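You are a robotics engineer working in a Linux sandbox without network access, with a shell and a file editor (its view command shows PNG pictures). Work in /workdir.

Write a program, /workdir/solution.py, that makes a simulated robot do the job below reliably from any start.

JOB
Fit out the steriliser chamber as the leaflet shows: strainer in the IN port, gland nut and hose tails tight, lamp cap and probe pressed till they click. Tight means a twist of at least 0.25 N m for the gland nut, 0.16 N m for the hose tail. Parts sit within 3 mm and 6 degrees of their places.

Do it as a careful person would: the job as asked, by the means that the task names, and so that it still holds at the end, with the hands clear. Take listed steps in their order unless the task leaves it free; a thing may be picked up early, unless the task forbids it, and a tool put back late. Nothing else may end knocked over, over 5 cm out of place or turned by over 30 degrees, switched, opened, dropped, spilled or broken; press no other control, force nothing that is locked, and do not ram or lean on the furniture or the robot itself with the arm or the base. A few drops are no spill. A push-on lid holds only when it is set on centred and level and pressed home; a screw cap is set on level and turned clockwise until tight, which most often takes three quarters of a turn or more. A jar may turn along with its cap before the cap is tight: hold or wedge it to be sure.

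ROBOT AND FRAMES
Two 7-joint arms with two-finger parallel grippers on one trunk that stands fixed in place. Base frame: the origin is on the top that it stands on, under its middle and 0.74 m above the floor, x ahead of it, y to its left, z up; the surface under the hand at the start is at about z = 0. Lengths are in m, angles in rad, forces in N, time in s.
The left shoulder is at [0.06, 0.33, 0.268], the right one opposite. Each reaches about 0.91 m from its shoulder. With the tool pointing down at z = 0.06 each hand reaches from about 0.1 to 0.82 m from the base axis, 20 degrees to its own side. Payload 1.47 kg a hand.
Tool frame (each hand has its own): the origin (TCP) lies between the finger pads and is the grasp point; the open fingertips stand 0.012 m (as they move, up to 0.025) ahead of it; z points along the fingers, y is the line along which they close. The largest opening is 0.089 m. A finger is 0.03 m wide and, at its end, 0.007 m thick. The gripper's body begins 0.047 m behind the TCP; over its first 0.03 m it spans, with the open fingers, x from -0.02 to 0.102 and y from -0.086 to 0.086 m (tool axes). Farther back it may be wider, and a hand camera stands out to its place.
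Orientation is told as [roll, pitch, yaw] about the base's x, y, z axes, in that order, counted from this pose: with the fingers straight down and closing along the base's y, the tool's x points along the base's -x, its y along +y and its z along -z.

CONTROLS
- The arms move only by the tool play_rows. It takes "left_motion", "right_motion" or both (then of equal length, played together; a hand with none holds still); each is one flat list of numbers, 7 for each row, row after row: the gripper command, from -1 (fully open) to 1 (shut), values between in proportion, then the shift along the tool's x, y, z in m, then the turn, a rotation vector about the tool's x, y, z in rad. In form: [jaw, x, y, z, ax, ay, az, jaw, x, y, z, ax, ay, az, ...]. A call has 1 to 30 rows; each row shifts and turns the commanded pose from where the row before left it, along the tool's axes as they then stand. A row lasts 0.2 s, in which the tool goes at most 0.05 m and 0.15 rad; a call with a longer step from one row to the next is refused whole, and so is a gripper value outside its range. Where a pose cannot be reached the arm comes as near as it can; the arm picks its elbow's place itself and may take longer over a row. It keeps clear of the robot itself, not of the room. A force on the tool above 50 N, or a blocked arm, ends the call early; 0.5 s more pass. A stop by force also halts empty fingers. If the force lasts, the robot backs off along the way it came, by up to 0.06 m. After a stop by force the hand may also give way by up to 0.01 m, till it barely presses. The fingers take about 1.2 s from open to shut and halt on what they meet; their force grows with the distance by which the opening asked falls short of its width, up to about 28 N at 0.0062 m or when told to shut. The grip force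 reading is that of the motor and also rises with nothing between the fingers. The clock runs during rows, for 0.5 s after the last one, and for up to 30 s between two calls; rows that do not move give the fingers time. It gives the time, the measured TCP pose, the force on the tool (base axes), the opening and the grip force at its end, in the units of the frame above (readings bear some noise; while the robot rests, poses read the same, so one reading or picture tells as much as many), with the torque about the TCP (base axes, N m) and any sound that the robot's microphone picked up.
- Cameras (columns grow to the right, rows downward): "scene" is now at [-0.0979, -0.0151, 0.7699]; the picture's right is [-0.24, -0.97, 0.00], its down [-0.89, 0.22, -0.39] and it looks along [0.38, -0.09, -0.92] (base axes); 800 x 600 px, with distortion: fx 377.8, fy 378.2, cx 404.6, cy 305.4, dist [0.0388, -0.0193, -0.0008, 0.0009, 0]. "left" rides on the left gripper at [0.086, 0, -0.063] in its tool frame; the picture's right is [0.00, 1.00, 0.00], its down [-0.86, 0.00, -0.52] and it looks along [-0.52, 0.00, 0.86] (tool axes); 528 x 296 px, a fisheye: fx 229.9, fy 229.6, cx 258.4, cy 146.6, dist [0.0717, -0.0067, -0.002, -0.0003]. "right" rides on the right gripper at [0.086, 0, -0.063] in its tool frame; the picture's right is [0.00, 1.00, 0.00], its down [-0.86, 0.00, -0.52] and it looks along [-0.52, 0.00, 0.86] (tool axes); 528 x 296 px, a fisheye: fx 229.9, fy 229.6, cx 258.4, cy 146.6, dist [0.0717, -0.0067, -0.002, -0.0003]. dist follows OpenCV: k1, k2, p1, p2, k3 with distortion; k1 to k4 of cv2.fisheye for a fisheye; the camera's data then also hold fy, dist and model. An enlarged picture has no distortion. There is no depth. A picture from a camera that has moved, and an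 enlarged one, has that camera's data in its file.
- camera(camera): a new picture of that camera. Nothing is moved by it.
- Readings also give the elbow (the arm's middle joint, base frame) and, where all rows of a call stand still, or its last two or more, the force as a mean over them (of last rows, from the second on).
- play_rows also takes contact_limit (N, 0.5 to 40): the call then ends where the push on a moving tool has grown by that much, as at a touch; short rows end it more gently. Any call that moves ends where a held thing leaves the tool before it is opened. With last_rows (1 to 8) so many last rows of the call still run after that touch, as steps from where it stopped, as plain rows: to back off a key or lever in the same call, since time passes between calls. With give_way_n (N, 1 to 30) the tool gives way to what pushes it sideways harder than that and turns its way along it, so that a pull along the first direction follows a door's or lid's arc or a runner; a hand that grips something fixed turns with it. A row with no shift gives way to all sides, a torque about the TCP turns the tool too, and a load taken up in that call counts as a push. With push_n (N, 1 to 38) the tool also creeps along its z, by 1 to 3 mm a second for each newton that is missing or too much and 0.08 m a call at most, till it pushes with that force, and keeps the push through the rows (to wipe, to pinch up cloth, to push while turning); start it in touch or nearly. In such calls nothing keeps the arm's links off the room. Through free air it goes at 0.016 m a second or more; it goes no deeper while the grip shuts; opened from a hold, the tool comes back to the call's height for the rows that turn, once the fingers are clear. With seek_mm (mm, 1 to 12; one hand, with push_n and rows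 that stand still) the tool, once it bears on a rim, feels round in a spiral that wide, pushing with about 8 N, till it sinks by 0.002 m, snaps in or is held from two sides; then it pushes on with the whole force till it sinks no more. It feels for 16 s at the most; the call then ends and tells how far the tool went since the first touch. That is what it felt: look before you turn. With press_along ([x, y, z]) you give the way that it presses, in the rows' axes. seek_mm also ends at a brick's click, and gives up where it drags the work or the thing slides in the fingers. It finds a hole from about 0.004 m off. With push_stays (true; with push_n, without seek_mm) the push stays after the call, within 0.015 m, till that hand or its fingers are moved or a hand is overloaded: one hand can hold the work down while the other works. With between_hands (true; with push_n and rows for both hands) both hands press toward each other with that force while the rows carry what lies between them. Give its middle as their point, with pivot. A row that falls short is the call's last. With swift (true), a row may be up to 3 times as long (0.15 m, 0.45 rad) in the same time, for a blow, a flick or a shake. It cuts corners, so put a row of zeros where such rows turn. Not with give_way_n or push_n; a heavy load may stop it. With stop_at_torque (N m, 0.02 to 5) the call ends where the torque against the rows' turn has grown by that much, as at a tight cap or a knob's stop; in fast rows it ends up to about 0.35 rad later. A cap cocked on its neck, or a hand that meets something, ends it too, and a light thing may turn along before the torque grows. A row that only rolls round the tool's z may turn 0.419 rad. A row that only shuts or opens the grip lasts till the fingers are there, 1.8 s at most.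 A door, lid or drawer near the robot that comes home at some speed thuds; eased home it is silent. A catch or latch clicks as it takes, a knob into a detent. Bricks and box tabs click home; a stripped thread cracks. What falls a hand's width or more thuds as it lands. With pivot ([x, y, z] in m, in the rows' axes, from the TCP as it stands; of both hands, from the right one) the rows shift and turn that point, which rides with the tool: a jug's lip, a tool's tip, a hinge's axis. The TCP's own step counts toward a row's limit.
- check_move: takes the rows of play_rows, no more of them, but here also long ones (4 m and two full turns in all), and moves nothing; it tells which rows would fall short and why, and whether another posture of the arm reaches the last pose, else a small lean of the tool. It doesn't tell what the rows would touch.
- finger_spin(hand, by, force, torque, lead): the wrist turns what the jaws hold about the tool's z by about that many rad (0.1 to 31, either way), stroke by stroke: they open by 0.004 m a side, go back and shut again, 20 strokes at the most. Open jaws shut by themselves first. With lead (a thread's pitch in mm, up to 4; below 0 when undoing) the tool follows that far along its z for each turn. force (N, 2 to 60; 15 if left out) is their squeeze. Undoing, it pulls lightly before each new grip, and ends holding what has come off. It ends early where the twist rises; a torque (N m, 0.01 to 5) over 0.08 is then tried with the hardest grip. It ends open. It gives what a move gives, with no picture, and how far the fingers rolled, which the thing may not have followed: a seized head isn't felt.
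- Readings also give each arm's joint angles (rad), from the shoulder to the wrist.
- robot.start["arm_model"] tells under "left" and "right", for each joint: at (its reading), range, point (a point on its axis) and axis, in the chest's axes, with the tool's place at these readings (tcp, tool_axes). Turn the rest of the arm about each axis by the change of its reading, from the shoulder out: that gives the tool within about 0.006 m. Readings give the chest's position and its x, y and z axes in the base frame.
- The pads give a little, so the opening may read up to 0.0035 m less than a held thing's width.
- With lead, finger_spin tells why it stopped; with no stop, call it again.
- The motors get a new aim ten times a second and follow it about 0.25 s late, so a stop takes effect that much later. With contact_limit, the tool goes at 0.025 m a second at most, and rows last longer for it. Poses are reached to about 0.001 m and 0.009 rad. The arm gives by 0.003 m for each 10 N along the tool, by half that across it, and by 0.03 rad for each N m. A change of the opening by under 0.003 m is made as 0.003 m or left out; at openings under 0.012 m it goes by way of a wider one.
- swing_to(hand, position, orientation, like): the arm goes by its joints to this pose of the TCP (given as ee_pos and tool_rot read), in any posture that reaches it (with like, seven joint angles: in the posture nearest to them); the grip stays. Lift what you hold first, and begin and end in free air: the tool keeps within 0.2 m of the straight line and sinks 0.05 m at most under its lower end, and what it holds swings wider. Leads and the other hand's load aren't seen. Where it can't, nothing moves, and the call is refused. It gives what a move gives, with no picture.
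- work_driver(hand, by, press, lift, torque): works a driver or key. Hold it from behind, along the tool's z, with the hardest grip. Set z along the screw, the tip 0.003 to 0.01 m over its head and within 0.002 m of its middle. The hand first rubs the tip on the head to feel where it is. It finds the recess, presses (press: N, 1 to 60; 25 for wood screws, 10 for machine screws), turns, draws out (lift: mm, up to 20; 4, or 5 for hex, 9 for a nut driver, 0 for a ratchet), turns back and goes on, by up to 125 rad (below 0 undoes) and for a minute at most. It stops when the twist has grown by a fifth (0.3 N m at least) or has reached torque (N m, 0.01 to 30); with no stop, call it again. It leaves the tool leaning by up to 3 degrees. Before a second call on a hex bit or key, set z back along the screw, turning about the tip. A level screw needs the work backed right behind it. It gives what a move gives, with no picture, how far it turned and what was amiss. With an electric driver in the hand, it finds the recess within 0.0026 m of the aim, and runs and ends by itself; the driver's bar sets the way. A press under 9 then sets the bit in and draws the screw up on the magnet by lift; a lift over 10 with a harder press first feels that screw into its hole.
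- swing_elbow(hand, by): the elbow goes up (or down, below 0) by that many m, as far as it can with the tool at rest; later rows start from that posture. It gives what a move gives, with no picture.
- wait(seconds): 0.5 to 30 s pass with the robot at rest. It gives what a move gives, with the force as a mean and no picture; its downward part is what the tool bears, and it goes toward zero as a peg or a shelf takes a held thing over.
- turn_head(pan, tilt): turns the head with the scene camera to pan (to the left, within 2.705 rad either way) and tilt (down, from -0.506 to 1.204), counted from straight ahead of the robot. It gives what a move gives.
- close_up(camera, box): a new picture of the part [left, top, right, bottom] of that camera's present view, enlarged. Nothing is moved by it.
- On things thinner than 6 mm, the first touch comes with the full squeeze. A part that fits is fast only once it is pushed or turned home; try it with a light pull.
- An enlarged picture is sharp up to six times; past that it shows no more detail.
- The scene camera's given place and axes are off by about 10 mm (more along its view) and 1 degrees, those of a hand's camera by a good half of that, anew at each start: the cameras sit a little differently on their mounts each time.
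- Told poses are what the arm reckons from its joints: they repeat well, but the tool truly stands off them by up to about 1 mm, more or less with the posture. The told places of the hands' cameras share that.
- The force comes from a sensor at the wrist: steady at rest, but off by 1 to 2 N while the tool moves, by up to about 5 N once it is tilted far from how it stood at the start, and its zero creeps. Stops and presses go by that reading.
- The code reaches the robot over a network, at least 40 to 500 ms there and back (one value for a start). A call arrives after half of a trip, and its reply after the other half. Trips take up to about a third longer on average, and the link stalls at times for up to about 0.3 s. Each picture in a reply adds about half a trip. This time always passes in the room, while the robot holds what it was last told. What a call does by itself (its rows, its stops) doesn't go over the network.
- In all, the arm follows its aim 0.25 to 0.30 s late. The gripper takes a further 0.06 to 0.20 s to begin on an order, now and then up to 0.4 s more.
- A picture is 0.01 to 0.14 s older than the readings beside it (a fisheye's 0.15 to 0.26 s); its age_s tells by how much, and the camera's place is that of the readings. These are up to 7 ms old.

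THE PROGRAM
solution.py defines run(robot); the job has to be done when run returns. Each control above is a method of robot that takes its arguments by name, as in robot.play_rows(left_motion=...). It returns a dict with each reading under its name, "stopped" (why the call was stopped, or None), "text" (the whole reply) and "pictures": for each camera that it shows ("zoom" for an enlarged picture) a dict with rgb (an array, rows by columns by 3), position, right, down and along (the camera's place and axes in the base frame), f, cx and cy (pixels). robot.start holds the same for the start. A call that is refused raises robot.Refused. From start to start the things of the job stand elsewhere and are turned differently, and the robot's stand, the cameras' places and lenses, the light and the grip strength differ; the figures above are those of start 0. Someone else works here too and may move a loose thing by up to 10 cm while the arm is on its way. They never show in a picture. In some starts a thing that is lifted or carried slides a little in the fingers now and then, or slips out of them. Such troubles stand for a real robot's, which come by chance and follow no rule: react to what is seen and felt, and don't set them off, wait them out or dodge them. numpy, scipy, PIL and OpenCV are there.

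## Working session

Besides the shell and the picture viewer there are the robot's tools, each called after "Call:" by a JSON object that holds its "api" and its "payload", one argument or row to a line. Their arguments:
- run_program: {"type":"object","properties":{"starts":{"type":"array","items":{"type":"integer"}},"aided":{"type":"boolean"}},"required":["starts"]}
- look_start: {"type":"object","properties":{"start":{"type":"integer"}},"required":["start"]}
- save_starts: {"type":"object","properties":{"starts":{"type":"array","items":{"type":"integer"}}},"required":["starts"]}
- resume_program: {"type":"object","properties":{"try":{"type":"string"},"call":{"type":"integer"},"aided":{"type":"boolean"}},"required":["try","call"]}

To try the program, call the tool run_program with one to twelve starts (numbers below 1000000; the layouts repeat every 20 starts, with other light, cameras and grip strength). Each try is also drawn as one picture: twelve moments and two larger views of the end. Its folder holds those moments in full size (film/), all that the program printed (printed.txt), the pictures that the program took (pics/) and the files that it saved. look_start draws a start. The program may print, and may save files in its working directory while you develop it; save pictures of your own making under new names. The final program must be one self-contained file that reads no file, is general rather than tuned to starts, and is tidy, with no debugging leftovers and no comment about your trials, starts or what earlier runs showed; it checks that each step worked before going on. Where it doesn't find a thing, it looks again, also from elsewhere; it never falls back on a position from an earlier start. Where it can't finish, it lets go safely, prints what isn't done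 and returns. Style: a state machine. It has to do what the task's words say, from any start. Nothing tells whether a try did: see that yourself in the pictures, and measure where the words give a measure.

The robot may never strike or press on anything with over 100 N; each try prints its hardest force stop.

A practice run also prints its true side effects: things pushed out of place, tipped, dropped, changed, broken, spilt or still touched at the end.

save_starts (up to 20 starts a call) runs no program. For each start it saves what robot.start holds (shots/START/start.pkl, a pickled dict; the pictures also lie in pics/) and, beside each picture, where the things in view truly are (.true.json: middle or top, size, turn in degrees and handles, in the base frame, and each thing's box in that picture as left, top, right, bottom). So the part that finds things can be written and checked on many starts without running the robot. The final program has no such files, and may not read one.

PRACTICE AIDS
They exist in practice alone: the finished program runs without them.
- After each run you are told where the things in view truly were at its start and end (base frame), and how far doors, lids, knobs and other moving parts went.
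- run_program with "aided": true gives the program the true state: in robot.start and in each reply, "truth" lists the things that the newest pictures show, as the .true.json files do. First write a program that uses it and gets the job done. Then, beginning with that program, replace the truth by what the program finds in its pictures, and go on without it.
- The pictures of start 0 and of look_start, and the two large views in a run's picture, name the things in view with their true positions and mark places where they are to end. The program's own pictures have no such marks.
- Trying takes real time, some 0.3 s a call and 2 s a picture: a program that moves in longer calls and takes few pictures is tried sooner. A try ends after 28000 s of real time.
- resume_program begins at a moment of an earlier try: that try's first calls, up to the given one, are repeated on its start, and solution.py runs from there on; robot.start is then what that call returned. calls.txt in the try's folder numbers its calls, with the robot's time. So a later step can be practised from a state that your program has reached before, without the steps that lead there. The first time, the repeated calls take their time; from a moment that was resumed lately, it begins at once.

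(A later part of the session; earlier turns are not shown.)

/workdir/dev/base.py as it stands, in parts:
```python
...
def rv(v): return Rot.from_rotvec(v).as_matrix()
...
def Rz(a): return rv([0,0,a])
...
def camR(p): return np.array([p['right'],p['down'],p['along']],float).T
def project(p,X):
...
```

Call:
{"api": "run_program", "payload": {
  "starts": [0],
  "aided": true
}}

```text
start 0: the program ran to its end; ended at 38 s after 49 calls; force stops 0; side effects: none; picture: runs/003_start0/film.png
truly, at the start (base frame, m): quartz sleeve middle [0.315, 0.234, 0.056], turned -81.0 degrees; sleeve seal middle [0.164, 0.012, 0.004], turned -90.0 degrees; purple lamp middle [0.324, 0.18, 0.065], turned -81.0 degrees; inlet strainer middle [0.093, 0.019, 0.016], turned 146.0 degrees; gland nut middle [0.183, -0.458, 0.011], turned 147.0 degrees; lamp cap middle [0.29, -0.334, 0.016], turned 112.0 degrees; hose tail middle [0.334, -0.213, 0.016], turned -102.0 degrees; hose tail middle [0.192, -0.082, 0.016], turned -137.0 degrees; temperature probe middle [0.417, 0.341, 0.01], turned 9.0 degrees; leaflet middle [0.536, -0.012, 0.133], turned -90.0 degrees; lamp block middle [0.327, 0.16, 0.014], turned -81.0 degrees
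truly, at the end (base frame, m): quartz sleeve middle [0.315, 0.234, 0.056], turned -81.0 degrees; sleeve seal middle [0.164, 0.012, 0.004], turned -90.0 degrees; purple lamp middle [0.324, 0.18, 0.065], turned -81.0 degrees; inlet strainer middle [0.093, 0.019, 0.016], turned 146.0 degrees; gland nut middle [0.183, -0.458, 0.011], turned 147.0 degrees; lamp cap middle [0.29, -0.334, 0.016], turned 112.0 degrees; hose tail middle [0.334, -0.213, 0.016], turned -102.0 degrees; hose tail middle [0.192, -0.082, 0.016], turned -137.0 degrees; temperature probe middle [0.417, 0.341, 0.01], turned 9.0 degrees; lamp block middle [0.327, 0.16, 0.014], turned -81.0 degrees; leaflet middle [0.536, -0.012, 0.133], turned -90.0 degrees
5, 291, 119] 6.56 times; it has an f, cx and cy of its own (528, 528, 3)
zoom right [267, 111, 332, 176] 7.82 times; it has an f, cx and cy of its own (528, 528, 3)
go right [ 0.2741 -0.0278  0.2367] err [-0.7 -0.4  0.3] [-0.002 -0.002  0.003] F [-0.2, 0.1, 0.3] q [2.082, -0.637, -0.941, 2.328, -0.532, 1.271, -0.923] t 23.2
go right [ 0.2741 -0.0278  0.2367] err [-0.7  0.6  0.3] [ 0.001  0.006 -0.005] F [0.2, 0.1, 0.1] q [2.084, -0.635, -0.948, 2.325, -0.524, 1.269, -0.925] t 24.2
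zoom right [144, 33, 373, 262] 1.99 times; it has an f, cx and cy of its own (528, 528, 3)
zoom right [218, 121, 299, 202] 6.36 times; it has an f, cx and cy of its own (528, 528, 3)
zoom right [273, 68, 344, 139] 6.84 times; it has an f, cx and cy of its own (528, 528, 3)
zoom right [189, 155, 247, 212] 8.57 times; it has an f, cx and cy of its own (528, 528, 3)
zoom right [193, 87, 262, 156] 7.36 times; it has an f, cx and cy of its own (528, 528, 3)
go right [ 0.3555 -0.07    0.2218] err [ 0.3 -0.1  0. ] [ 0.006 -0.003  0.001] F [0.2, -0.1, -0.3] q [2.447, -0.963, -1.468, 1.901, -0.463, 1.658, -1.944] t 28.9
go right [ 0.3555 -0.07    0.2218] err [ 0.3 -0.2  0. ] [-0.006 -0.004 -0.   ] F [0.4, -0.2, -0.4] q [2.454, -0.958, -1.471, 1.895, -0.461, 1.665, -1.937] t 29.9
zoom right [135, 22, 383, 269] 1.79 times; it has an f, cx and cy of its own (528, 528, 3)
zoom right [214, 101, 304, 191] 5.74 times; it has an f, cx and cy of its own (528, 528, 3)
zoom right [294, 112, 362, 179] 7.10 times; it has an f, cx and cy of its own (528, 528, 3)
zoom right [156, 112, 224, 179] 7.13 times; it has an f, cx and cy of its own (528, 528, 3)
zoom right [224, 67, 294, 136] 7.26 times; it has an f, cx and cy of its own (528, 528, 3)
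go right [ 0.1787 -0.07    0.1869] err [-0.8 -0.8  0.2] [ 0.004 -0.006 -0.001] F [-0.5, 0.1, 0.6] q [2.073, -0.782, -0.503, 2.78, -0.888, 1.307, -1.075] t 34.8
go right [ 0.1787 -0.07    0.1869] err [1.2 0.1 0.2] [-0.002  0.008 -0.001] F [-0.1, 0.4, 0.7] q [2.073, -0.778, -0.517, 2.77, -0.883, 1.306, -1.093] t 35.8
zoom right [143, 32, 373, 262] 1.98 times; it has an f, cx and cy of its own (528, 528, 3)
zoom right [219, 130, 297, 208] 6.59 times; it has an f, cx and cy of its own (528, 528, 3)
zoom right [291, 115, 354, 178] 7.78 times; it has an f, cx and cy of its own (528, 528, 3)
zoom right [162, 115, 225, 178] 7.75 times; it has an f, cx and cy of its own (528, 528, 3)
zoom right [219, 83, 297, 161] 6.59 times; it has an f, cx and cy of its own (528, 528, 3)
```

```bash
cd /workdir; d=$(ls -d runs/*|tail -1); ls $d $d/pics | head -20; cat $d/printed.txt
```

```text
runs/003_start0:
calls.txt
film
film.png
pics
pics.pkl
printed.txt
solution.py

runs/003_start0/pics:
000_left.json
000_left.png
000_right.json
000_right.png
000_scene.json
000_scene.png
005_right.json
005_right.png
006_zoom.json
006_zoom.png
go left [0.25 0.45 0.36] err [ 0.7 -0.7  0.8] [0. 0. 0.] F [0.1, -0.1, -0.1] q [0.789, -1.225, -0.538, 2.267, -0.553, 1.986, -2.796] t 3.1
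go right [ 0.2562 -0.07    0.2367] err [-0.4  0.3 -0.2] [-0.002 -0.002 -0.002] F [-0.1, 0.1, 0.2] q [1.147, -0.511, -0.19, 2.485, -0.103, 1.164, -2.117] t 4.7
go right [ 0.2562 -0.07    0.2367] err [0.7 0.2 0.1] [ 0.     0.    -0.002] F [0.1, 0.1, -0.1] q [1.147, -0.511, -0.194, 2.484, -0.103, 1.164, -2.122] t 5.7
zoom right [143, 31, 373, 261] 1.98 times; it has an f, cx and cy of its own (528, 528, 3)
zoom right [217, 119, 298, 200] 6.37 times; it has an f, cx and cy of its own (528, 528, 3)
zoom right [291, 114, 354, 177] 7.77 times; it has an f, cx and cy of its own (528, 528, 3)
zoom right [162, 114, 225, 177] 7.75 times; it has an f, cx and cy of its own (528, 528, 3)
zoom right [222, 72, 293, 143] 7.16 times; it has an f, cx and cy of its own (528, 528, 3)
go right [ 0.2741 -0.1122  0.2367] err [ 0.  -0.3  0. ] [0.006 0.001 0.004] F [0.1, 0.0, 0.2] q [1.253, -0.635, -0.391, 2.536, -0.241, 1.21, -2.929] t 10.1
go right [ 0.2741 -0.1122  0.2367] err [-0.4  0.6 -0.1] [-0.004  0.003  0.003] F [-0.1, -0.2, 0.1] q [1.255, -0.627, -0.387, 2.531, -0.237, 1.215, -2.923] t 11.1
zoom right [142, 32, 372, 262] 1.98 times; it has an f, cx and cy of its own (528, 528, 3)
zoom right [217, 120, 298, 201] 6.37 times; it has an f, cx and cy of its own (528, 528, 3)
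zoom right [269, 154, 327, 212] 8.57 times; it has an f, cx and cy of its own (528, 528, 3)
zoom right [172, 68, 242, 138] 6.92 times; it has an f, cx and cy of its own (528, 528, 3)
zoom right [254, 86, 323, 156] 7.25 times; it has an f, cx and cy of its own (528, 528, 3)
go right [ 0.3108 -0.1286  0.2367] err [-0.3 -0.4 -0.5] [-0.001  0.    -0.001] F [-0.1, 0.1, -0.1] q [2.178, -1.316, -0.951, 2.398, -0.932, 1.77, -3.06] t 15.5
go right [ 0.3108 -0.1286  0.2367] err [ 1.2 -0.1  0. ] [-0.002  0.    -0.003] F [0.0, 0.0, 0.0] q [2.178, -1.312, -0.953, 2.393, -0.934, 1.768, -3.061] t 16.5
zoom right [144, 32, 374, 261] 1.99 times; it has an f, cx and cy of its own (528, 528, 3)
zoom right [219, 120, 300, 201] 6.37 times; it has an f, cx and cy of its own (528, 528, 3)
zoom right [235, 167, 291, 223] 8.57 times; it has an f, cx and cy of its own (528, 528, 3)
zoom right [217, 45, 291, 119] 6.56 times; it has an f, cx and cy of its own (528, 528, 3)
zoom right [267, 111, 332, 176] 7.82 times; it has an f, cx and cy of its own (528, 528, 3)
go right [ 0.2741 -0.0278  0.2367] err [-0.7 -0.4  0.3] [-0.002 -0.002  0.003] F [-0.2, 0.1, 0.3] q [2.082, -0.637, -0.941, 2.328, -0.532, 1.271, -0.923] t 23.2
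go right [ 0.2741 -0.0278  0.2367] err [-0.7  0.6  0.3] [ 0.001  0.006 -0.005] F [0.2, 0.1, 0.1] q [2.084, -0.635, -0.948, 2.325, -0.524, 1.269, -0.925] t 24.2
zoom right [144, 33, 373, 262] 1.99 times; it has an f, cx and cy of its own (528, 528, 3)
zoom right [218, 121, 299, 202] 6.36 times; it has an f, cx and cy of its own (528, 528, 3)
zoom right [273, 68, 344, 139] 6.84 times; it has an f, cx and cy of its own (528, 528, 3)
zoom right [189, 155, 247, 212] 8.57 times; it has an f, cx and cy of its own (528, 528, 3)
zoom right [193, 87, 262, 156] 7.36 times; it has an f, cx and cy of its own (528, 528, 3)
go right [ 0.3555 -0.07    0.2218] err [ 0.3 -0.1  0. ] [ 0.006 -0.003  0.001] F [0.2, -0.1, -0.3] q [2.447, -0.963, -1.468, 1.901, -0.463, 1.658, -1.944] t 28.9
go right [ 0.3555 -0.07    0.2218] err [ 0.3 -0.2  0. ] [-0.006 -0.004 -0.   ] F [0.4, -0.2, -0.4] q [2.454, -0.958, -1.471, 1.895, -0.461, 1.665, -1.937] t 29.9
zoom right [135, 22, 383, 269] 1.79 times; it has an f, cx and cy of its own (528, 528, 3)
zoom right [214, 101, 304, 191] 5.74 times; it has an f, cx and cy of its own (528, 528, 3)
zoom right [294, 112, 362, 179] 7.10 times; it has an f, cx and cy of its own (528, 528, 3)
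zoom right [156, 112, 224, 179] 7.13 times; it has an f, cx and cy of its own (528, 528, 3)
zoom right [224, 67, 294, 136] 7.26 times; it has an f, cx and cy of its own (528, 528, 3)
go right [ 0.1787 -0.07    0.1869] err [-0.8 -0.8  0.2] [ 0.004 -0.006 -0.001] F [-0.5, 0.1, 0.6] q [2.073, -0.782, -0.503, 2.78, -0.888, 1.307, -1.075] t 34.8
go right [ 0.1787 -0.07    0.1869] err [1.2 0.1 0.2] [-0.002  0.008 -0.001] F [-0.1, 0.4, 0.7] q [2.073, -0.778, -0.517, 2.77, -0.883, 1.306, -1.093] t 35.8
zoom right [143, 32, 373, 262] 1.98 times; it has an f, cx and cy of its own (528, 528, 3)
zoom right [219, 130, 297, 208] 6.59 times; it has an f, cx and cy of its own (528, 528, 3)
zoom right [291, 115, 354, 178] 7.78 times; it has an f, cx and cy of its own (528, 528, 3)
zoom right [162, 115, 225, 178] 7.75 times; it has an f, cx and cy of its own (528, 528, 3)
zoom right [219, 83, 297, 161] 6.59 times; it has an f, cx and cy of its own (528, 528, 3)
```

```bash
cd /workdir/dev && cat > mont.py <<'EOF'
import sys,pickle,cv2,numpy as np
def mont(ims,out,cols=3,size=None,labels=None):
    H=max(i.shape[0] for i in ims); W=max(i.shape[1] for i in ims)
    if size: H=W=size
    rows=(len(ims)+cols-1)//cols
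    M=np.zeros((rows*H,cols*W,3),np.uint8)
    for k,im in enumerate(ims):
        if size:
            s=size/max(im.shape[:2]); im=cv2.resize(im,None,fx=s,fy=s,interpolation=cv2.INTER_AREA)
        im=np.ascontiguousarray(im[:H,:W]).copy()
        if im.ndim==2: im=cv2.cvtColor(im,cv2.COLOR_GRAY2RGB)
        cv2.putText(im,str(labels[k] if labels else k),(4,16),0,0.55,(255,255,0),2)
        y,x=k//cols*H,k%cols*W; M[y:y+im.shape[0],x:x+im.shape[1]]=im
    cv2.imwrite(out,M[...,::-1])
if __name__=='__main__':
    P=pickle.load(open(sys.argv[1],'rb')); idx=eval(sys.argv[2]) if sys.argv[2]!='all' else range(len(P))
    idx=list(idx)
    mont([P[i]['rgb'] for i in idx],'/workdir/pics/m.png',int(sys.argv[3]) if len(sys.argv)>3 else 3,int(sys.argv[4]) if len(sys.argv)>4 else None,[f"{i} {P[i].get('tag','')}" for i in idx])
EOF
python3 mont.py ../runs/003_start0/pics.pkl "[0,1,2,3,4,5,25,26,31]"
```

```text
(no output)
```

View /workdir/pics/m.png

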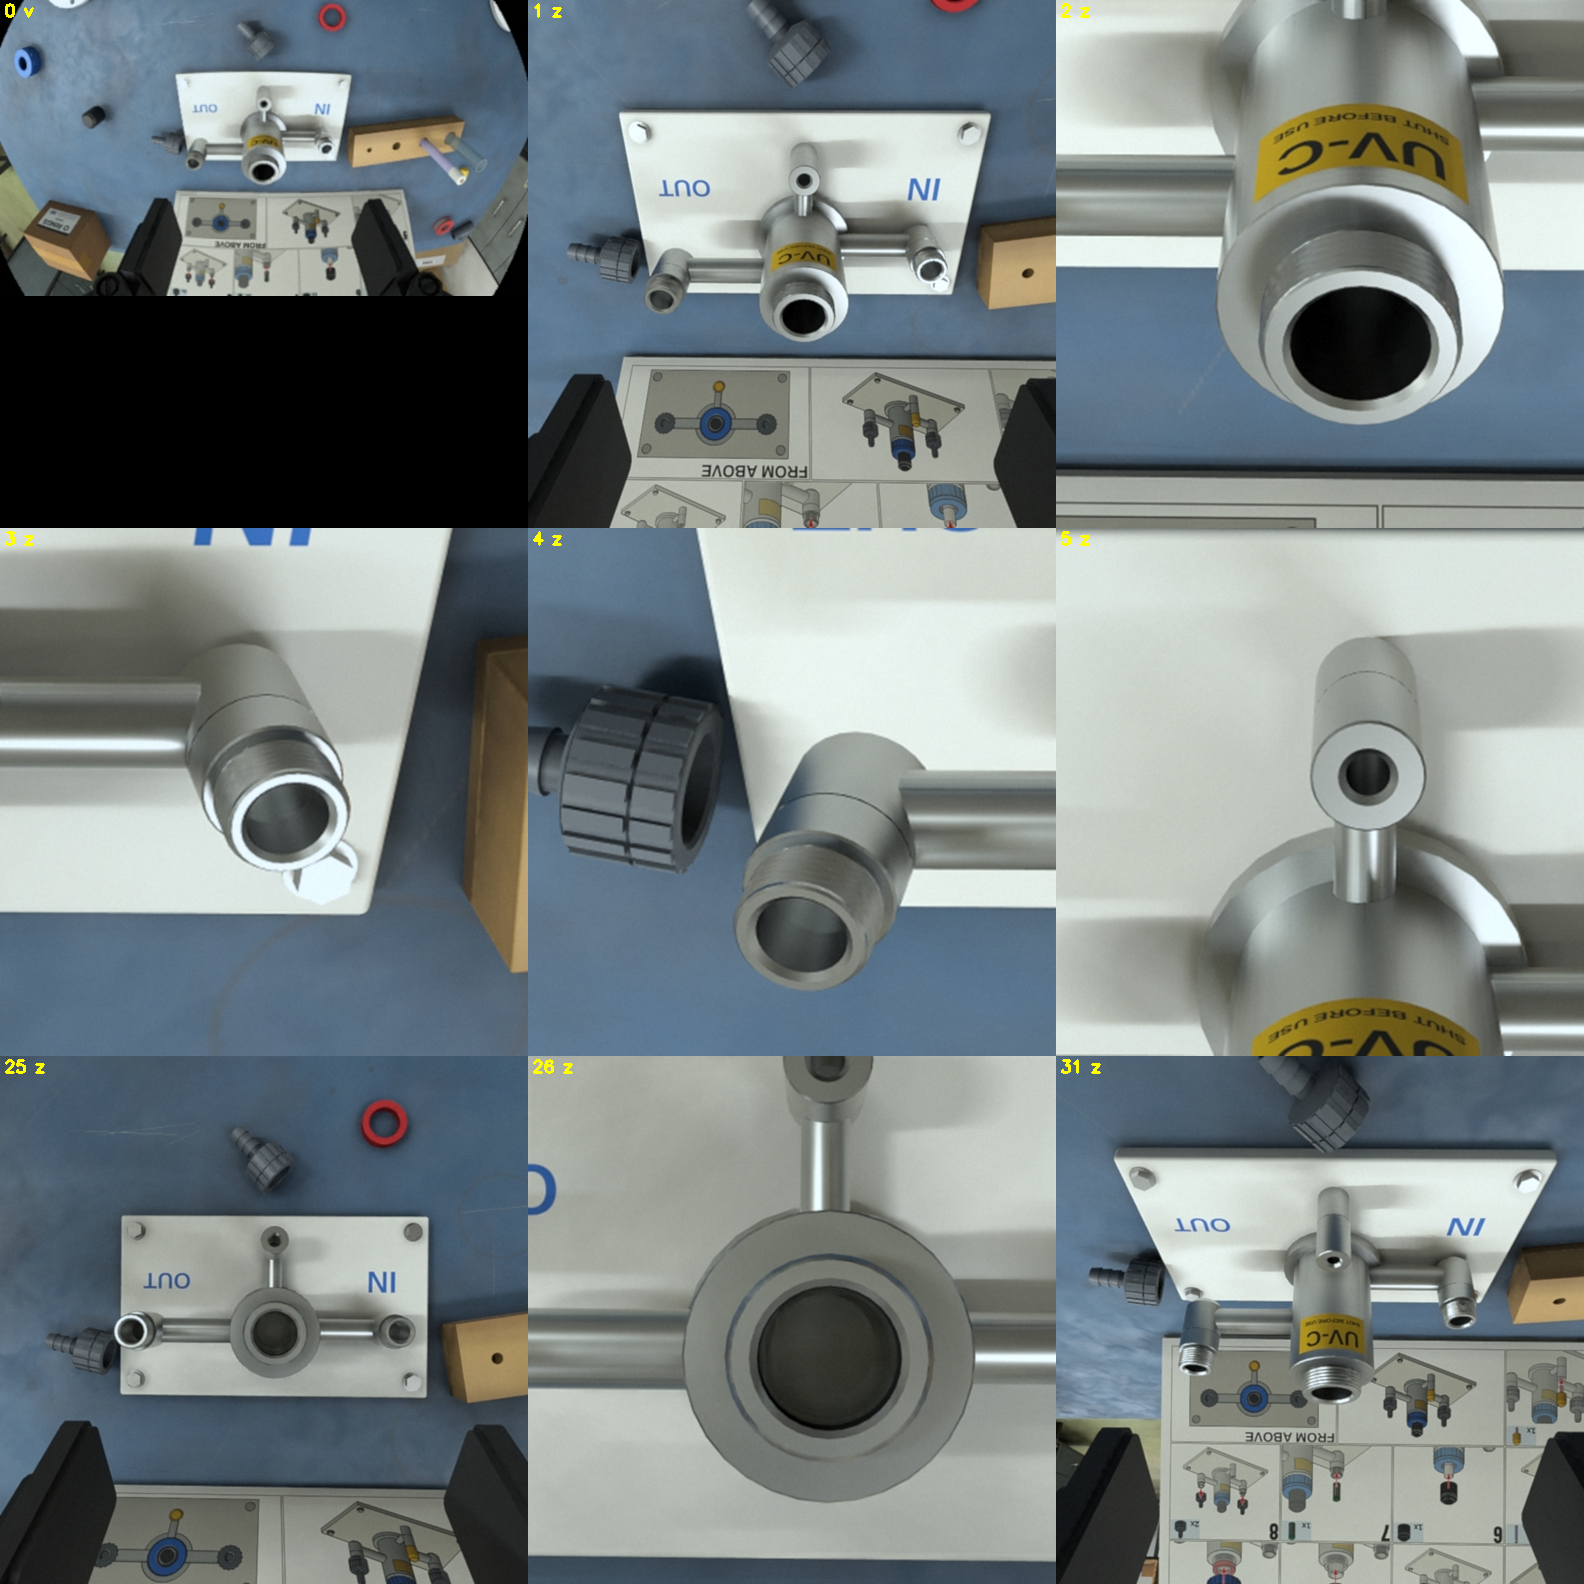

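```bash
cd /workdir/dev && cat > fit1.py <<'EOF'
from base import *
from mont import mont
from scipy.optimize import least_squares
from scipy.ndimage import map_coordinates, gaussian_filter
import sys
P=pickle.load(open('../runs/003_start0/pics.pkl','rb'))
def corrected(p,c):
    q=dict(p); R=camR(p); q['position']=np.array(p['position'])+R@c[:3]; R=R@rv(c[3:6]); q['right'],q['down'],q['along']=R.T; return q
D=dict(x=0.315,y=-0.07,yaw=0,hw=0.115,fr=-0.08,bk=0.05,pz=0.01,nz=0.105,nr=0.012,iy=0.085,iz=0.055,ir=0.0065,oy=-0.085,oz=0.08,px=-0.055,prz=0.06,pr=0.0035,pR=0.009,bR=0.028,bz=0.092,nR=0.0165,iR=0.01)
for k in range(6): D['c%d'%k]=0
# hand-marked points
obs=[(1,'FL',(991-528,112)),(1,'FR',(619-528,112)),(1,'BL',(951-528,293)),(1,'N',(804-528,316)),(1,'I',(931-528,268)),(1,'O',(663-528,298)),(1,'P',(804-528,181)),
(25,'FL',(428,1217-1056)),(25,'FR',(122,1216-1056)),(25,'BL',(426,1397-1056)),(25,'BR',(121,1394-1056)),(25,'N',(275,1333-1056)),(25,'I',(398,1333-1056)),(25,'O',(132,1331-1056)),(25,'P',(274,1240-1056)),
(31,'FL',(1558-1056,1160-1056)),(31,'FR',(1114-1056,1158-1056)),(31,'N',(1335-1056,1393-1056)),(31,'I',(1462-1056,1321-1056)),(31,'O',(1194-1056,1368-1056)),(31,'P',(1334-1056,1261-1056))]
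def W(d,X): return np.atleast_2d(X)@Rz(d['yaw']).T+[d['x'],d['y'],0]
def pts(d): return dict(FL=[d['fr'],d['hw'],d['pz']],FR=[d['fr'],-d['hw'],d['pz']],BL=[d['bk'],d['hw'],d['pz']],BR=[d['bk'],-d['hw'],d['pz']],N=[0,0,d['nz']],I=[0,d['iy'],d['iz']],O=[0,d['oy'],d['oz']],P=[d['px'],0,d['prz']])
cal=lambda d:np.array([d['c%d'%k] for k in range(6)])
K=list(D); x0=np.array([D[k] for k in K])
def f(x):
    d=dict(zip(K,x)); r=[(project(corrected(P[i],cal(d)),W(d,pts(d)[n]))[0]-uv) for i,n,uv in obs]
    return np.r_[np.ravel(r),cal(d)/[.005,.005,.005,.01,.01,.01],(x-x0)*10]
s=least_squares(f,x0); D=dict(zip(K,s.x)); print({k:round(v,4) for k,v in D.items()}, np.abs(s.fun).max())
def circ(c,r,n=40):
    a=np.arange(n)*2*np.pi/n; return np.c_[c[0]+r*np.cos(a),c[1]+r*np.sin(a),np.full(n,c[2])],np.c_[-np.sin(a),np.cos(a),0*a]
def seg(a,b,n=30):
    a,b=np.array(a),np.array(b); t=np.linspace(.05,.95,n)[:,None]; return a+(b-a)*t,np.tile((b-a)/np.linalg.norm(b-a),(n,1))
def model(d):
    q=pts(d)
    return [seg(q['BL'],q['BR']),seg(q['FL'],q['BL']),seg(q['FR'],q['BR']),seg(q['FL'],q['FR']),circ(q['N'],d['nr']),circ(q['I'],d['ir']),circ(q['O'],d['ir']),circ(q['P'],d['pr']),circ(q['P'],d['pR']),circ([0,0,d['bz']],d['bR'])]
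def draw(p,d):
    im=p['rgb'].copy(); q=corrected(p,cal(d))
    for X,T in model(d):
        for u in project(q,W(d,X)): cv2.circle(im,tuple(np.round(u*8).astype(int).tolist()),8,(255,0,0),-1,cv2.LINE_AA,3)
    return im
if __name__=='__main__':
    mont([draw(P[i],D) for i in [7,8,9,13,14,16,19,20,23]],'../pics/m.png')
EOF
python3 fit1.py
```

```text
{'x': np.float64(0.3179), 'y': np.float64(-0.0675), 'yaw': np.float64(-0.0052), 'hw': np.float64(0.1146), 'fr': np.float64(-0.0847), 'bk': np.float64(0.05), 'pz': np.float64(0.0083), 'nz': np.float64(0.1028), 'nr': np.float64(0.012), 'iy': np.float64(0.0799), 'iz': np.float64(0.0541), 'ir': np.float64(0.0065), 'oy': np.float64(-0.0805), 'oz': np.float64(0.0875), 'px': np.float64(-0.0579), 'prz': np.float64(0.0537), 'pr': np.float64(0.0035), 'pR': np.float64(0.009), 'bR': np.float64(0.028), 'bz': np.float64(0.092), 'nR': np.float64(0.0165), 'iR': np.float64(0.01), 'c0': np.float64(0.0004), 'c1': np.float64(-0.003), 'c2': np.float64(0.0015), 'c3': np.float64(0.0016), 'c4': np.float64(-0.0091), 'c5': np.float64(-0.001)} 2.3556275705986423
```

View /workdir/pics/m.png

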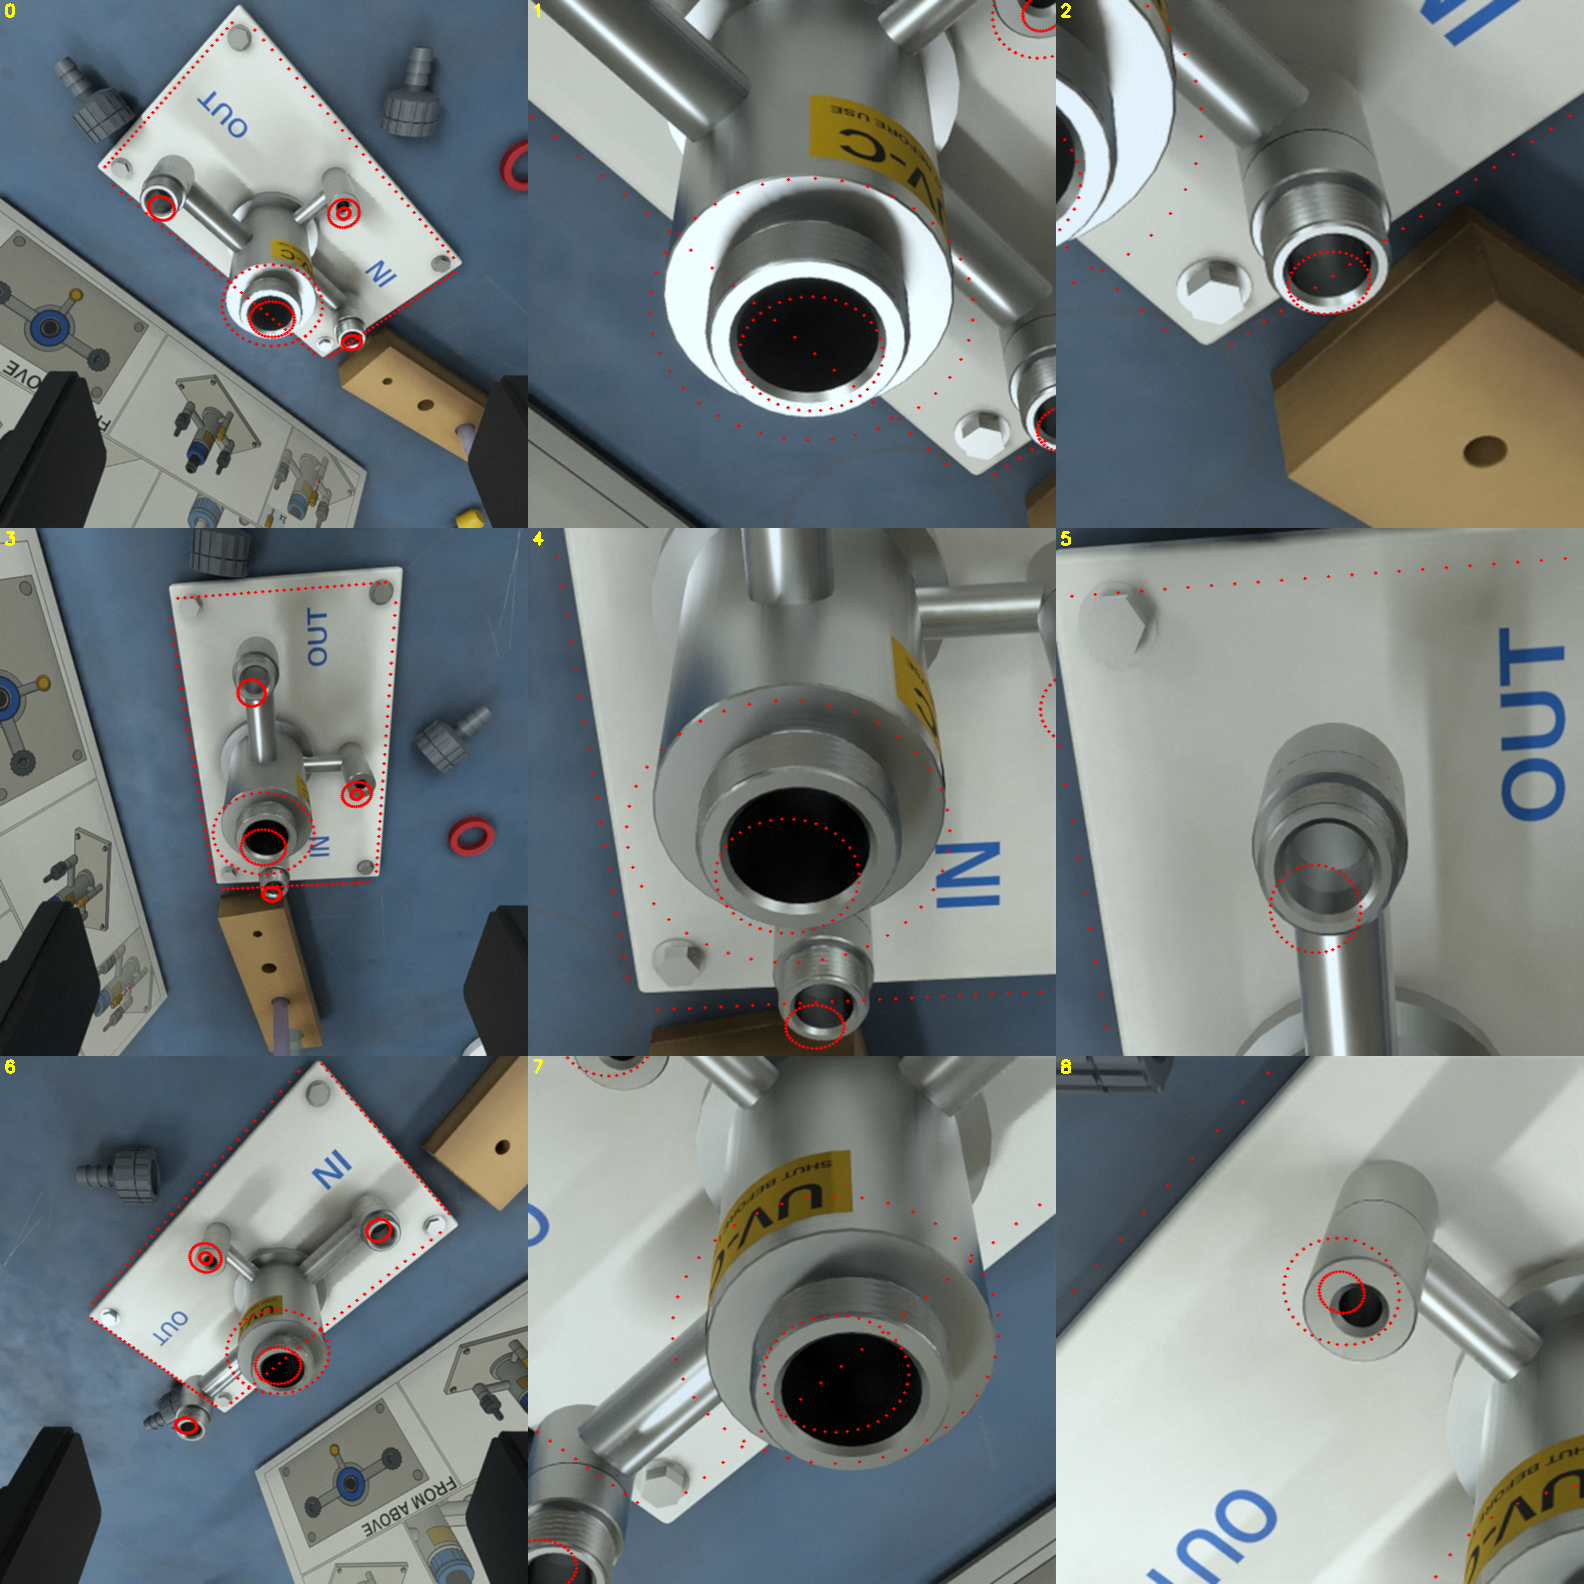

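```bash
cd /workdir/dev && cat > fit2.py <<'EOF'
import fit1
from fit1 import *
obs+= [(7,'FR',(240,4)),(7,'FL',(462,262)),(7,'BR',(97,166)),(8,'N',(808-528,334)),(9,'I',(1326-1056,267)),
(13,'FR',(402,567-528)),(13,'BR',(169,585-528)),(13,'BL',(216,884-528)),(13,'FL',(379,876-528)),(14,'N',(798-528,846-528)),(14,'I',(822-528,1000-528)),(16,'O',(1328-1056,868-528)),
(19,'FL',(319,1060-1056)),(19,'FR',(89,1313-1056)),(19,'BL',(459,1223-1056)),(20,'N',(852-528,1390-1056)),(23,'P',(1359-1056,1308-1056))]
s=least_squares(f,x0); D=dict(zip(K,s.x)); print({k:round(float(v),4) for k,v in D.items()}, np.abs(s.fun).max())
pickle.dump(D,open('D.pkl','wb'))
mont([draw(P[i],D) for i in [2,3,4,8,14,16,26,20,23]],'../pics/m.png')
EOF
python3 fit2.py | tail -1
```

```text
{'x': 0.3203, 'y': -0.0723, 'yaw': -0.0057, 'hw': 0.116, 'fr': -0.0856, 'bk': 0.0504, 'pz': 0.0081, 'nz': 0.1041, 'nr': 0.012, 'iy': 0.0803, 'iz': 0.0553, 'ir': 0.0065, 'oy': -0.0809, 'oz': 0.0892, 'px': -0.0589, 'prz': 0.055, 'pr': 0.0035, 'pR': 0.009, 'bR': 0.028, 'bz': 0.092, 'nR': 0.0165, 'iR': 0.01, 'c0': -0.0037, 'c1': -0.0012, 'c2': -0.001, 'c3': -0.0003, 'c4': -0.0109, 'c5': -0.0034} 3.3353618432502117
```

View /workdir/pics/m.png

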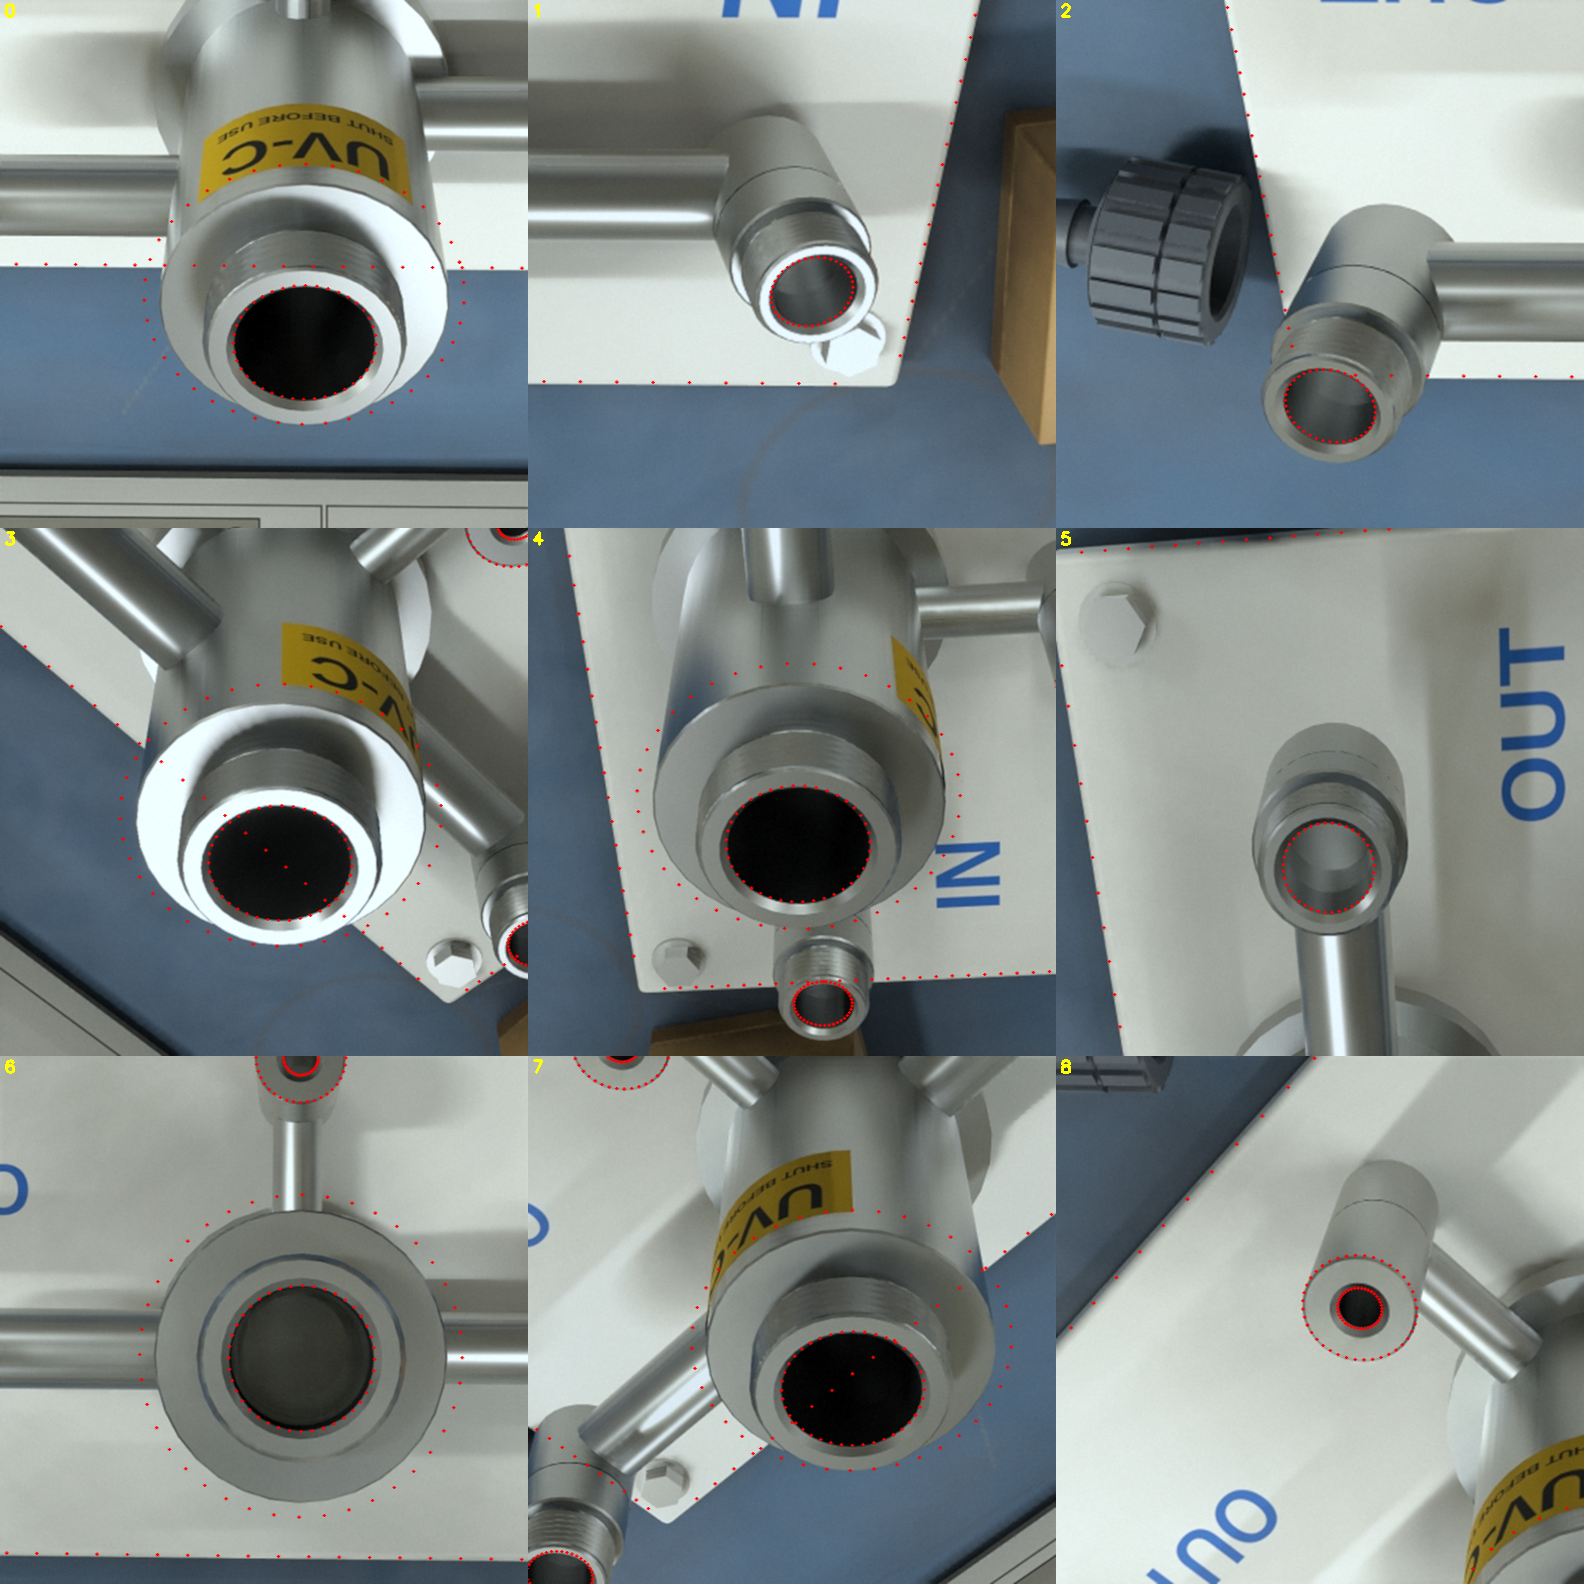

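```bash
cd /workdir/dev && cat > fit3.py <<'EOF'
import io,contextlib
with contextlib.redirect_stdout(io.StringIO()):
    from fit1 import *
D=pickle.load(open('D.pkl','rb')); D.update(bR=0.025,bz=0.093,prz2=0.056,nR=0.0165,nz2=0.106,df=0)
for v in range(6):
    for k in range(6): D[f'v{v}_{k}']=0.
K=list(D)
def cam(i,d):
    q=corrected(P[i],cal(d)); v=i//6; e=np.array([d[f'v{v}_{k}'] for k in range(6)])
    q['position']=q['position']+e[:3]; R=rv(e[3:])@camR(q); q['right'],q['down'],q['along']=R.T
    q['f']=q['f']*(1+d['df'])
    if 'fy' in q: q['fy']*=1+d['df']
    return q
def model(d):
    q=pts(d)
    return [(seg(q['BR'],q['BL'],60),-1),(seg(q['BL'],q['FL'],40),-1),(seg(q['FR'],q['BR'],40),-1),(seg(q['FL'],q['FR'],60),-1),(circ(q['N'],d['nr']),1),(circ(q['I'],d['ir']),1),(circ(q['O'],d['ir']),1),(circ(q['P'],d['pr']),1)]
def allpts(d):
    m=model(d); X=np.vstack([a[0][0] for a in m]); T=np.vstack([a[0][1] for a in m]); s=np.concatenate([np.full(len(a[0][0]),a[1]) for a in m]); g=np.concatenate([np.full(len(a[0][0]),k) for k,a in enumerate(m)])
    return X,T,s,g
use=[i for i in range(36) if i%6]
G={i:gaussian_filter(P[i]['rgb'][...,0].astype(float),0.8) for i in use}
def measure(d,w):
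    X,T,s,g=allpts(d); N=np.c_[T[:,1],-T[:,0],0*s]; M={}
    for i in use:
        q=cam(i,d); u=project(q,W(d,X)); t=project(q,W(d,X+T*1e-4))-u; o=project(q,W(d,X+N*1e-4))-u
        n=np.c_[t[:,1],-t[:,0]]; n/=np.linalg.norm(n,axis=1)[:,None]; n*=np.sign((n*o).sum(1))[:,None]
        sc=q['f']/0.28; r=np.arange(-int(w*sc+2),int(w*sc+2)+.1,0.5); S=u[:,None]+n[:,None]*r[None,:,None]
        pr=map_coordinates(G[i],[S[...,1],S[...,0]],order=1,cval=np.nan); gr=np.gradient(pr,0.5,axis=1)*s[:,None]
        ok=~np.isnan(gr).any(1); gr=np.nan_to_num(gr); k=gr[:,1:-1].argmax(1)+1; a=np.arange(len(k))
        y0,y1,y2=gr[a,k-1],gr[a,k],gr[a,k+1]; off=r[k]+0.5*0.5*(y0-y2)/np.minimum(y0-2*y1+y2,-1e-6)
        ok&=(y1>6)&(y1>=y0)&(y1>=y2)
        # plate edges facing the camera show their side wall
        face=((q['position']-W(d,X))*(N@Rz(d['yaw']).T)).sum(1)>0; ok&=~(face&(g<4))
        M[i]=(ok,u+n*off[:,None],n,sc)
    return M
def solve(d,M,free,pv):
    x0=np.array([d[k] for k in free])
    def f(x,det=False):
        e=dict(d); e.update(zip(free,x)); X=W(e,allpts(e)[0]); r={i:((project(cam(i,e),X[ok])-m[ok])*n[ok]).sum(1)/sc*1e3 for i,(ok,m,n,sc) in M.items()}
        if det: return r
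        pri=[e[f'v{v}_{k}']/(0.0007 if k<3 else 0.002)*0.1 for v in range(6) for k in range(6)]
        return np.r_[np.concatenate(list(r.values())),pri]
    s=least_squares(f,x0,loss='cauchy',f_scale=0.15,x_scale=1e-3,max_nfev=15); e=dict(d); e.update(zip(free,s.x)); return e,f(s.x,True)
base=['x','y','yaw','hw','fr','bk','pz','nz','nr','iy','iz','ir','oy','oz','px','prz','pr']+['c%d'%k for k in range(6)]
for w in (0.0012,0.0008):
    M=measure(D,w); D,r=solve(D,M,base,0)
    print({k:round(float(D[k])*1e3,2) for k in base}); print([round(float(np.median(np.abs(v))),2) if len(v) else None for v in r.values()])
V=[k for k in K if k[0]=='v']
for w in (0.0008,0.0006):
    M=measure(D,w); D,r=solve(D,M,base+V,0)
    print({k:round(float(D[k])*1e3,2) for k in base}); print([round(float(np.median(np.abs(v))),2) if len(v) else None for v in r.values()])
print(np.round(np.array([D[k] for k in V]).reshape(6,6)*1e3,2))
EOF
time python3 fit3.py
```

```text
{'x': 320.23, 'y': -72.4, 'yaw': -2.81, 'hw': 116.38, 'fr': -85.79, 'bk': 50.64, 'pz': 8.68, 'nz': 104.51, 'nr': 11.95, 'iy': 80.5, 'iz': 55.99, 'ir': 6.85, 'oy': -81.1, 'oz': 89.37, 'px': -58.62, 'prz': 53.91, 'pr': 3.5, 'c0': -3.83, 'c1': -0.64, 'c2': -1.47, 'c3': 1.54, 'c4': -10.15, 'c5': -4.43}
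[0.15, 0.14, 0.08, 0.15, 0.7, 0.24, 0.15, 0.13, 0.21, 0.14, 0.11, 0.13, 0.11, 0.14, 0.07, 0.17, 0.08, 0.05, 0.15, 0.1, 0.13, 0.24, 0.09, 0.09, 0.09, 0.24, 0.4, 0.33, 0.29, 0.32]
{'x': 320.23, 'y': -72.38, 'yaw': -2.76, 'hw': 116.45, 'fr': -85.85, 'bk': 50.68, 'pz': 8.62, 'nz': 104.53, 'nr': 11.95, 'iy': 80.54, 'iz': 55.98, 'ir': 6.87, 'oy': -81.19, 'oz': 89.39, 'px': -58.68, 'prz': 53.6, 'pr': 3.58, 'c0': -3.82, 'c1': -0.64, 'c2': -1.63, 'c3': 1.57, 'c4': -10.16, 'c5': -4.48}
[0.16, 0.12, 0.09, 0.18, 0.23, 0.23, 0.13, 0.08, 0.14, 0.12, 0.1, 0.15, 0.12, 0.16, 0.06, 0.15, 0.1, 0.05, 0.15, 0.13, 0.15, 0.22, 0.1, 0.12, 0.09, 0.25, 0.39, 0.32, 0.27, 0.39]
{'x': 321.41, 'y': -72.6, 'yaw': -0.21, 'hw': 152.9, 'fr': -112.96, 'bk': 66.35, 'pz': -6.62, 'nz': 119.51, 'nr': 15.63, 'iy': 105.88, 'iz': 55.3, 'ir': 9.04, 'oy': -106.57, 'oz': 99.5, 'px': -77.06, 'prz': 52.31, 'pr': 4.79, 'c0': -5.66, 'c1': -0.36, 'c2': -90.95, 'c3': 2.6, 'c4': -8.75, 'c5': -6.4}
[0.15, 0.11, 0.09, 0.14, 0.22, 0.13, 0.1, 0.08, 0.15, 0.17, 0.11, 0.12, 0.12, 0.14, 0.07, 0.12, 0.14, 0.07, 0.07, 0.15, 0.13, 0.13, 0.15, 0.32, 0.14, 0.27, 0.03, 0.15, 0.08, 0.12]
{'x': 324.97, 'y': -73.3, 'yaw': 1.21, 'hw': 243.43, 'fr': -179.85, 'bk': 105.73, 'pz': -45.49, 'nz': 155.38, 'nr': 24.88, 'iy': 168.42, 'iz': 53.27, 'ir': 14.31, 'oy': -169.64, 'oz': 123.53, 'px': -122.76, 'prz': 48.3, 'pr': 7.59, 'c0': -10.01, 'c1': -0.78, 'c2': -311.76, 'c3': 2.4, 'c4': -8.08, 'c5': -7.57}
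[0.12, 0.11, 0.09, 0.16, 0.25, 0.12, 0.1, 0.06, 0.14, 0.19, 0.11, 0.12, 0.11, 0.13, 0.07, 0.09, 0.14, 0.06, 0.07, 0.18, 0.14, 0.12, 0.14, 0.18, 0.15, 0.19, 0.05, 0.08, 0.07, 0.09]
[[ 1.920e+00  4.000e-02  6.900e-01  3.200e-01  1.280e+00  1.100e-01]
 [-1.080e+00  8.600e-01 -9.500e-01  6.700e-01  3.000e-02  3.800e-01]
 [ 5.400e-01 -6.000e-02  8.000e-02  2.800e-01  1.340e+00  6.000e-01]
 [ 2.100e-01 -1.000e-02  2.800e-01 -6.300e-01  2.100e+00 -1.800e-01]
 [-3.100e-01 -5.800e-01 -2.301e+01 -1.110e+00 -7.200e-01  4.300e-01]
 [-2.700e-01 -4.000e-02 -2.600e-01  8.400e-01 -3.200e-01 -3.300e-01]]
real	0m9.118s
user	0m13.635s
sys	0m0.215s
```

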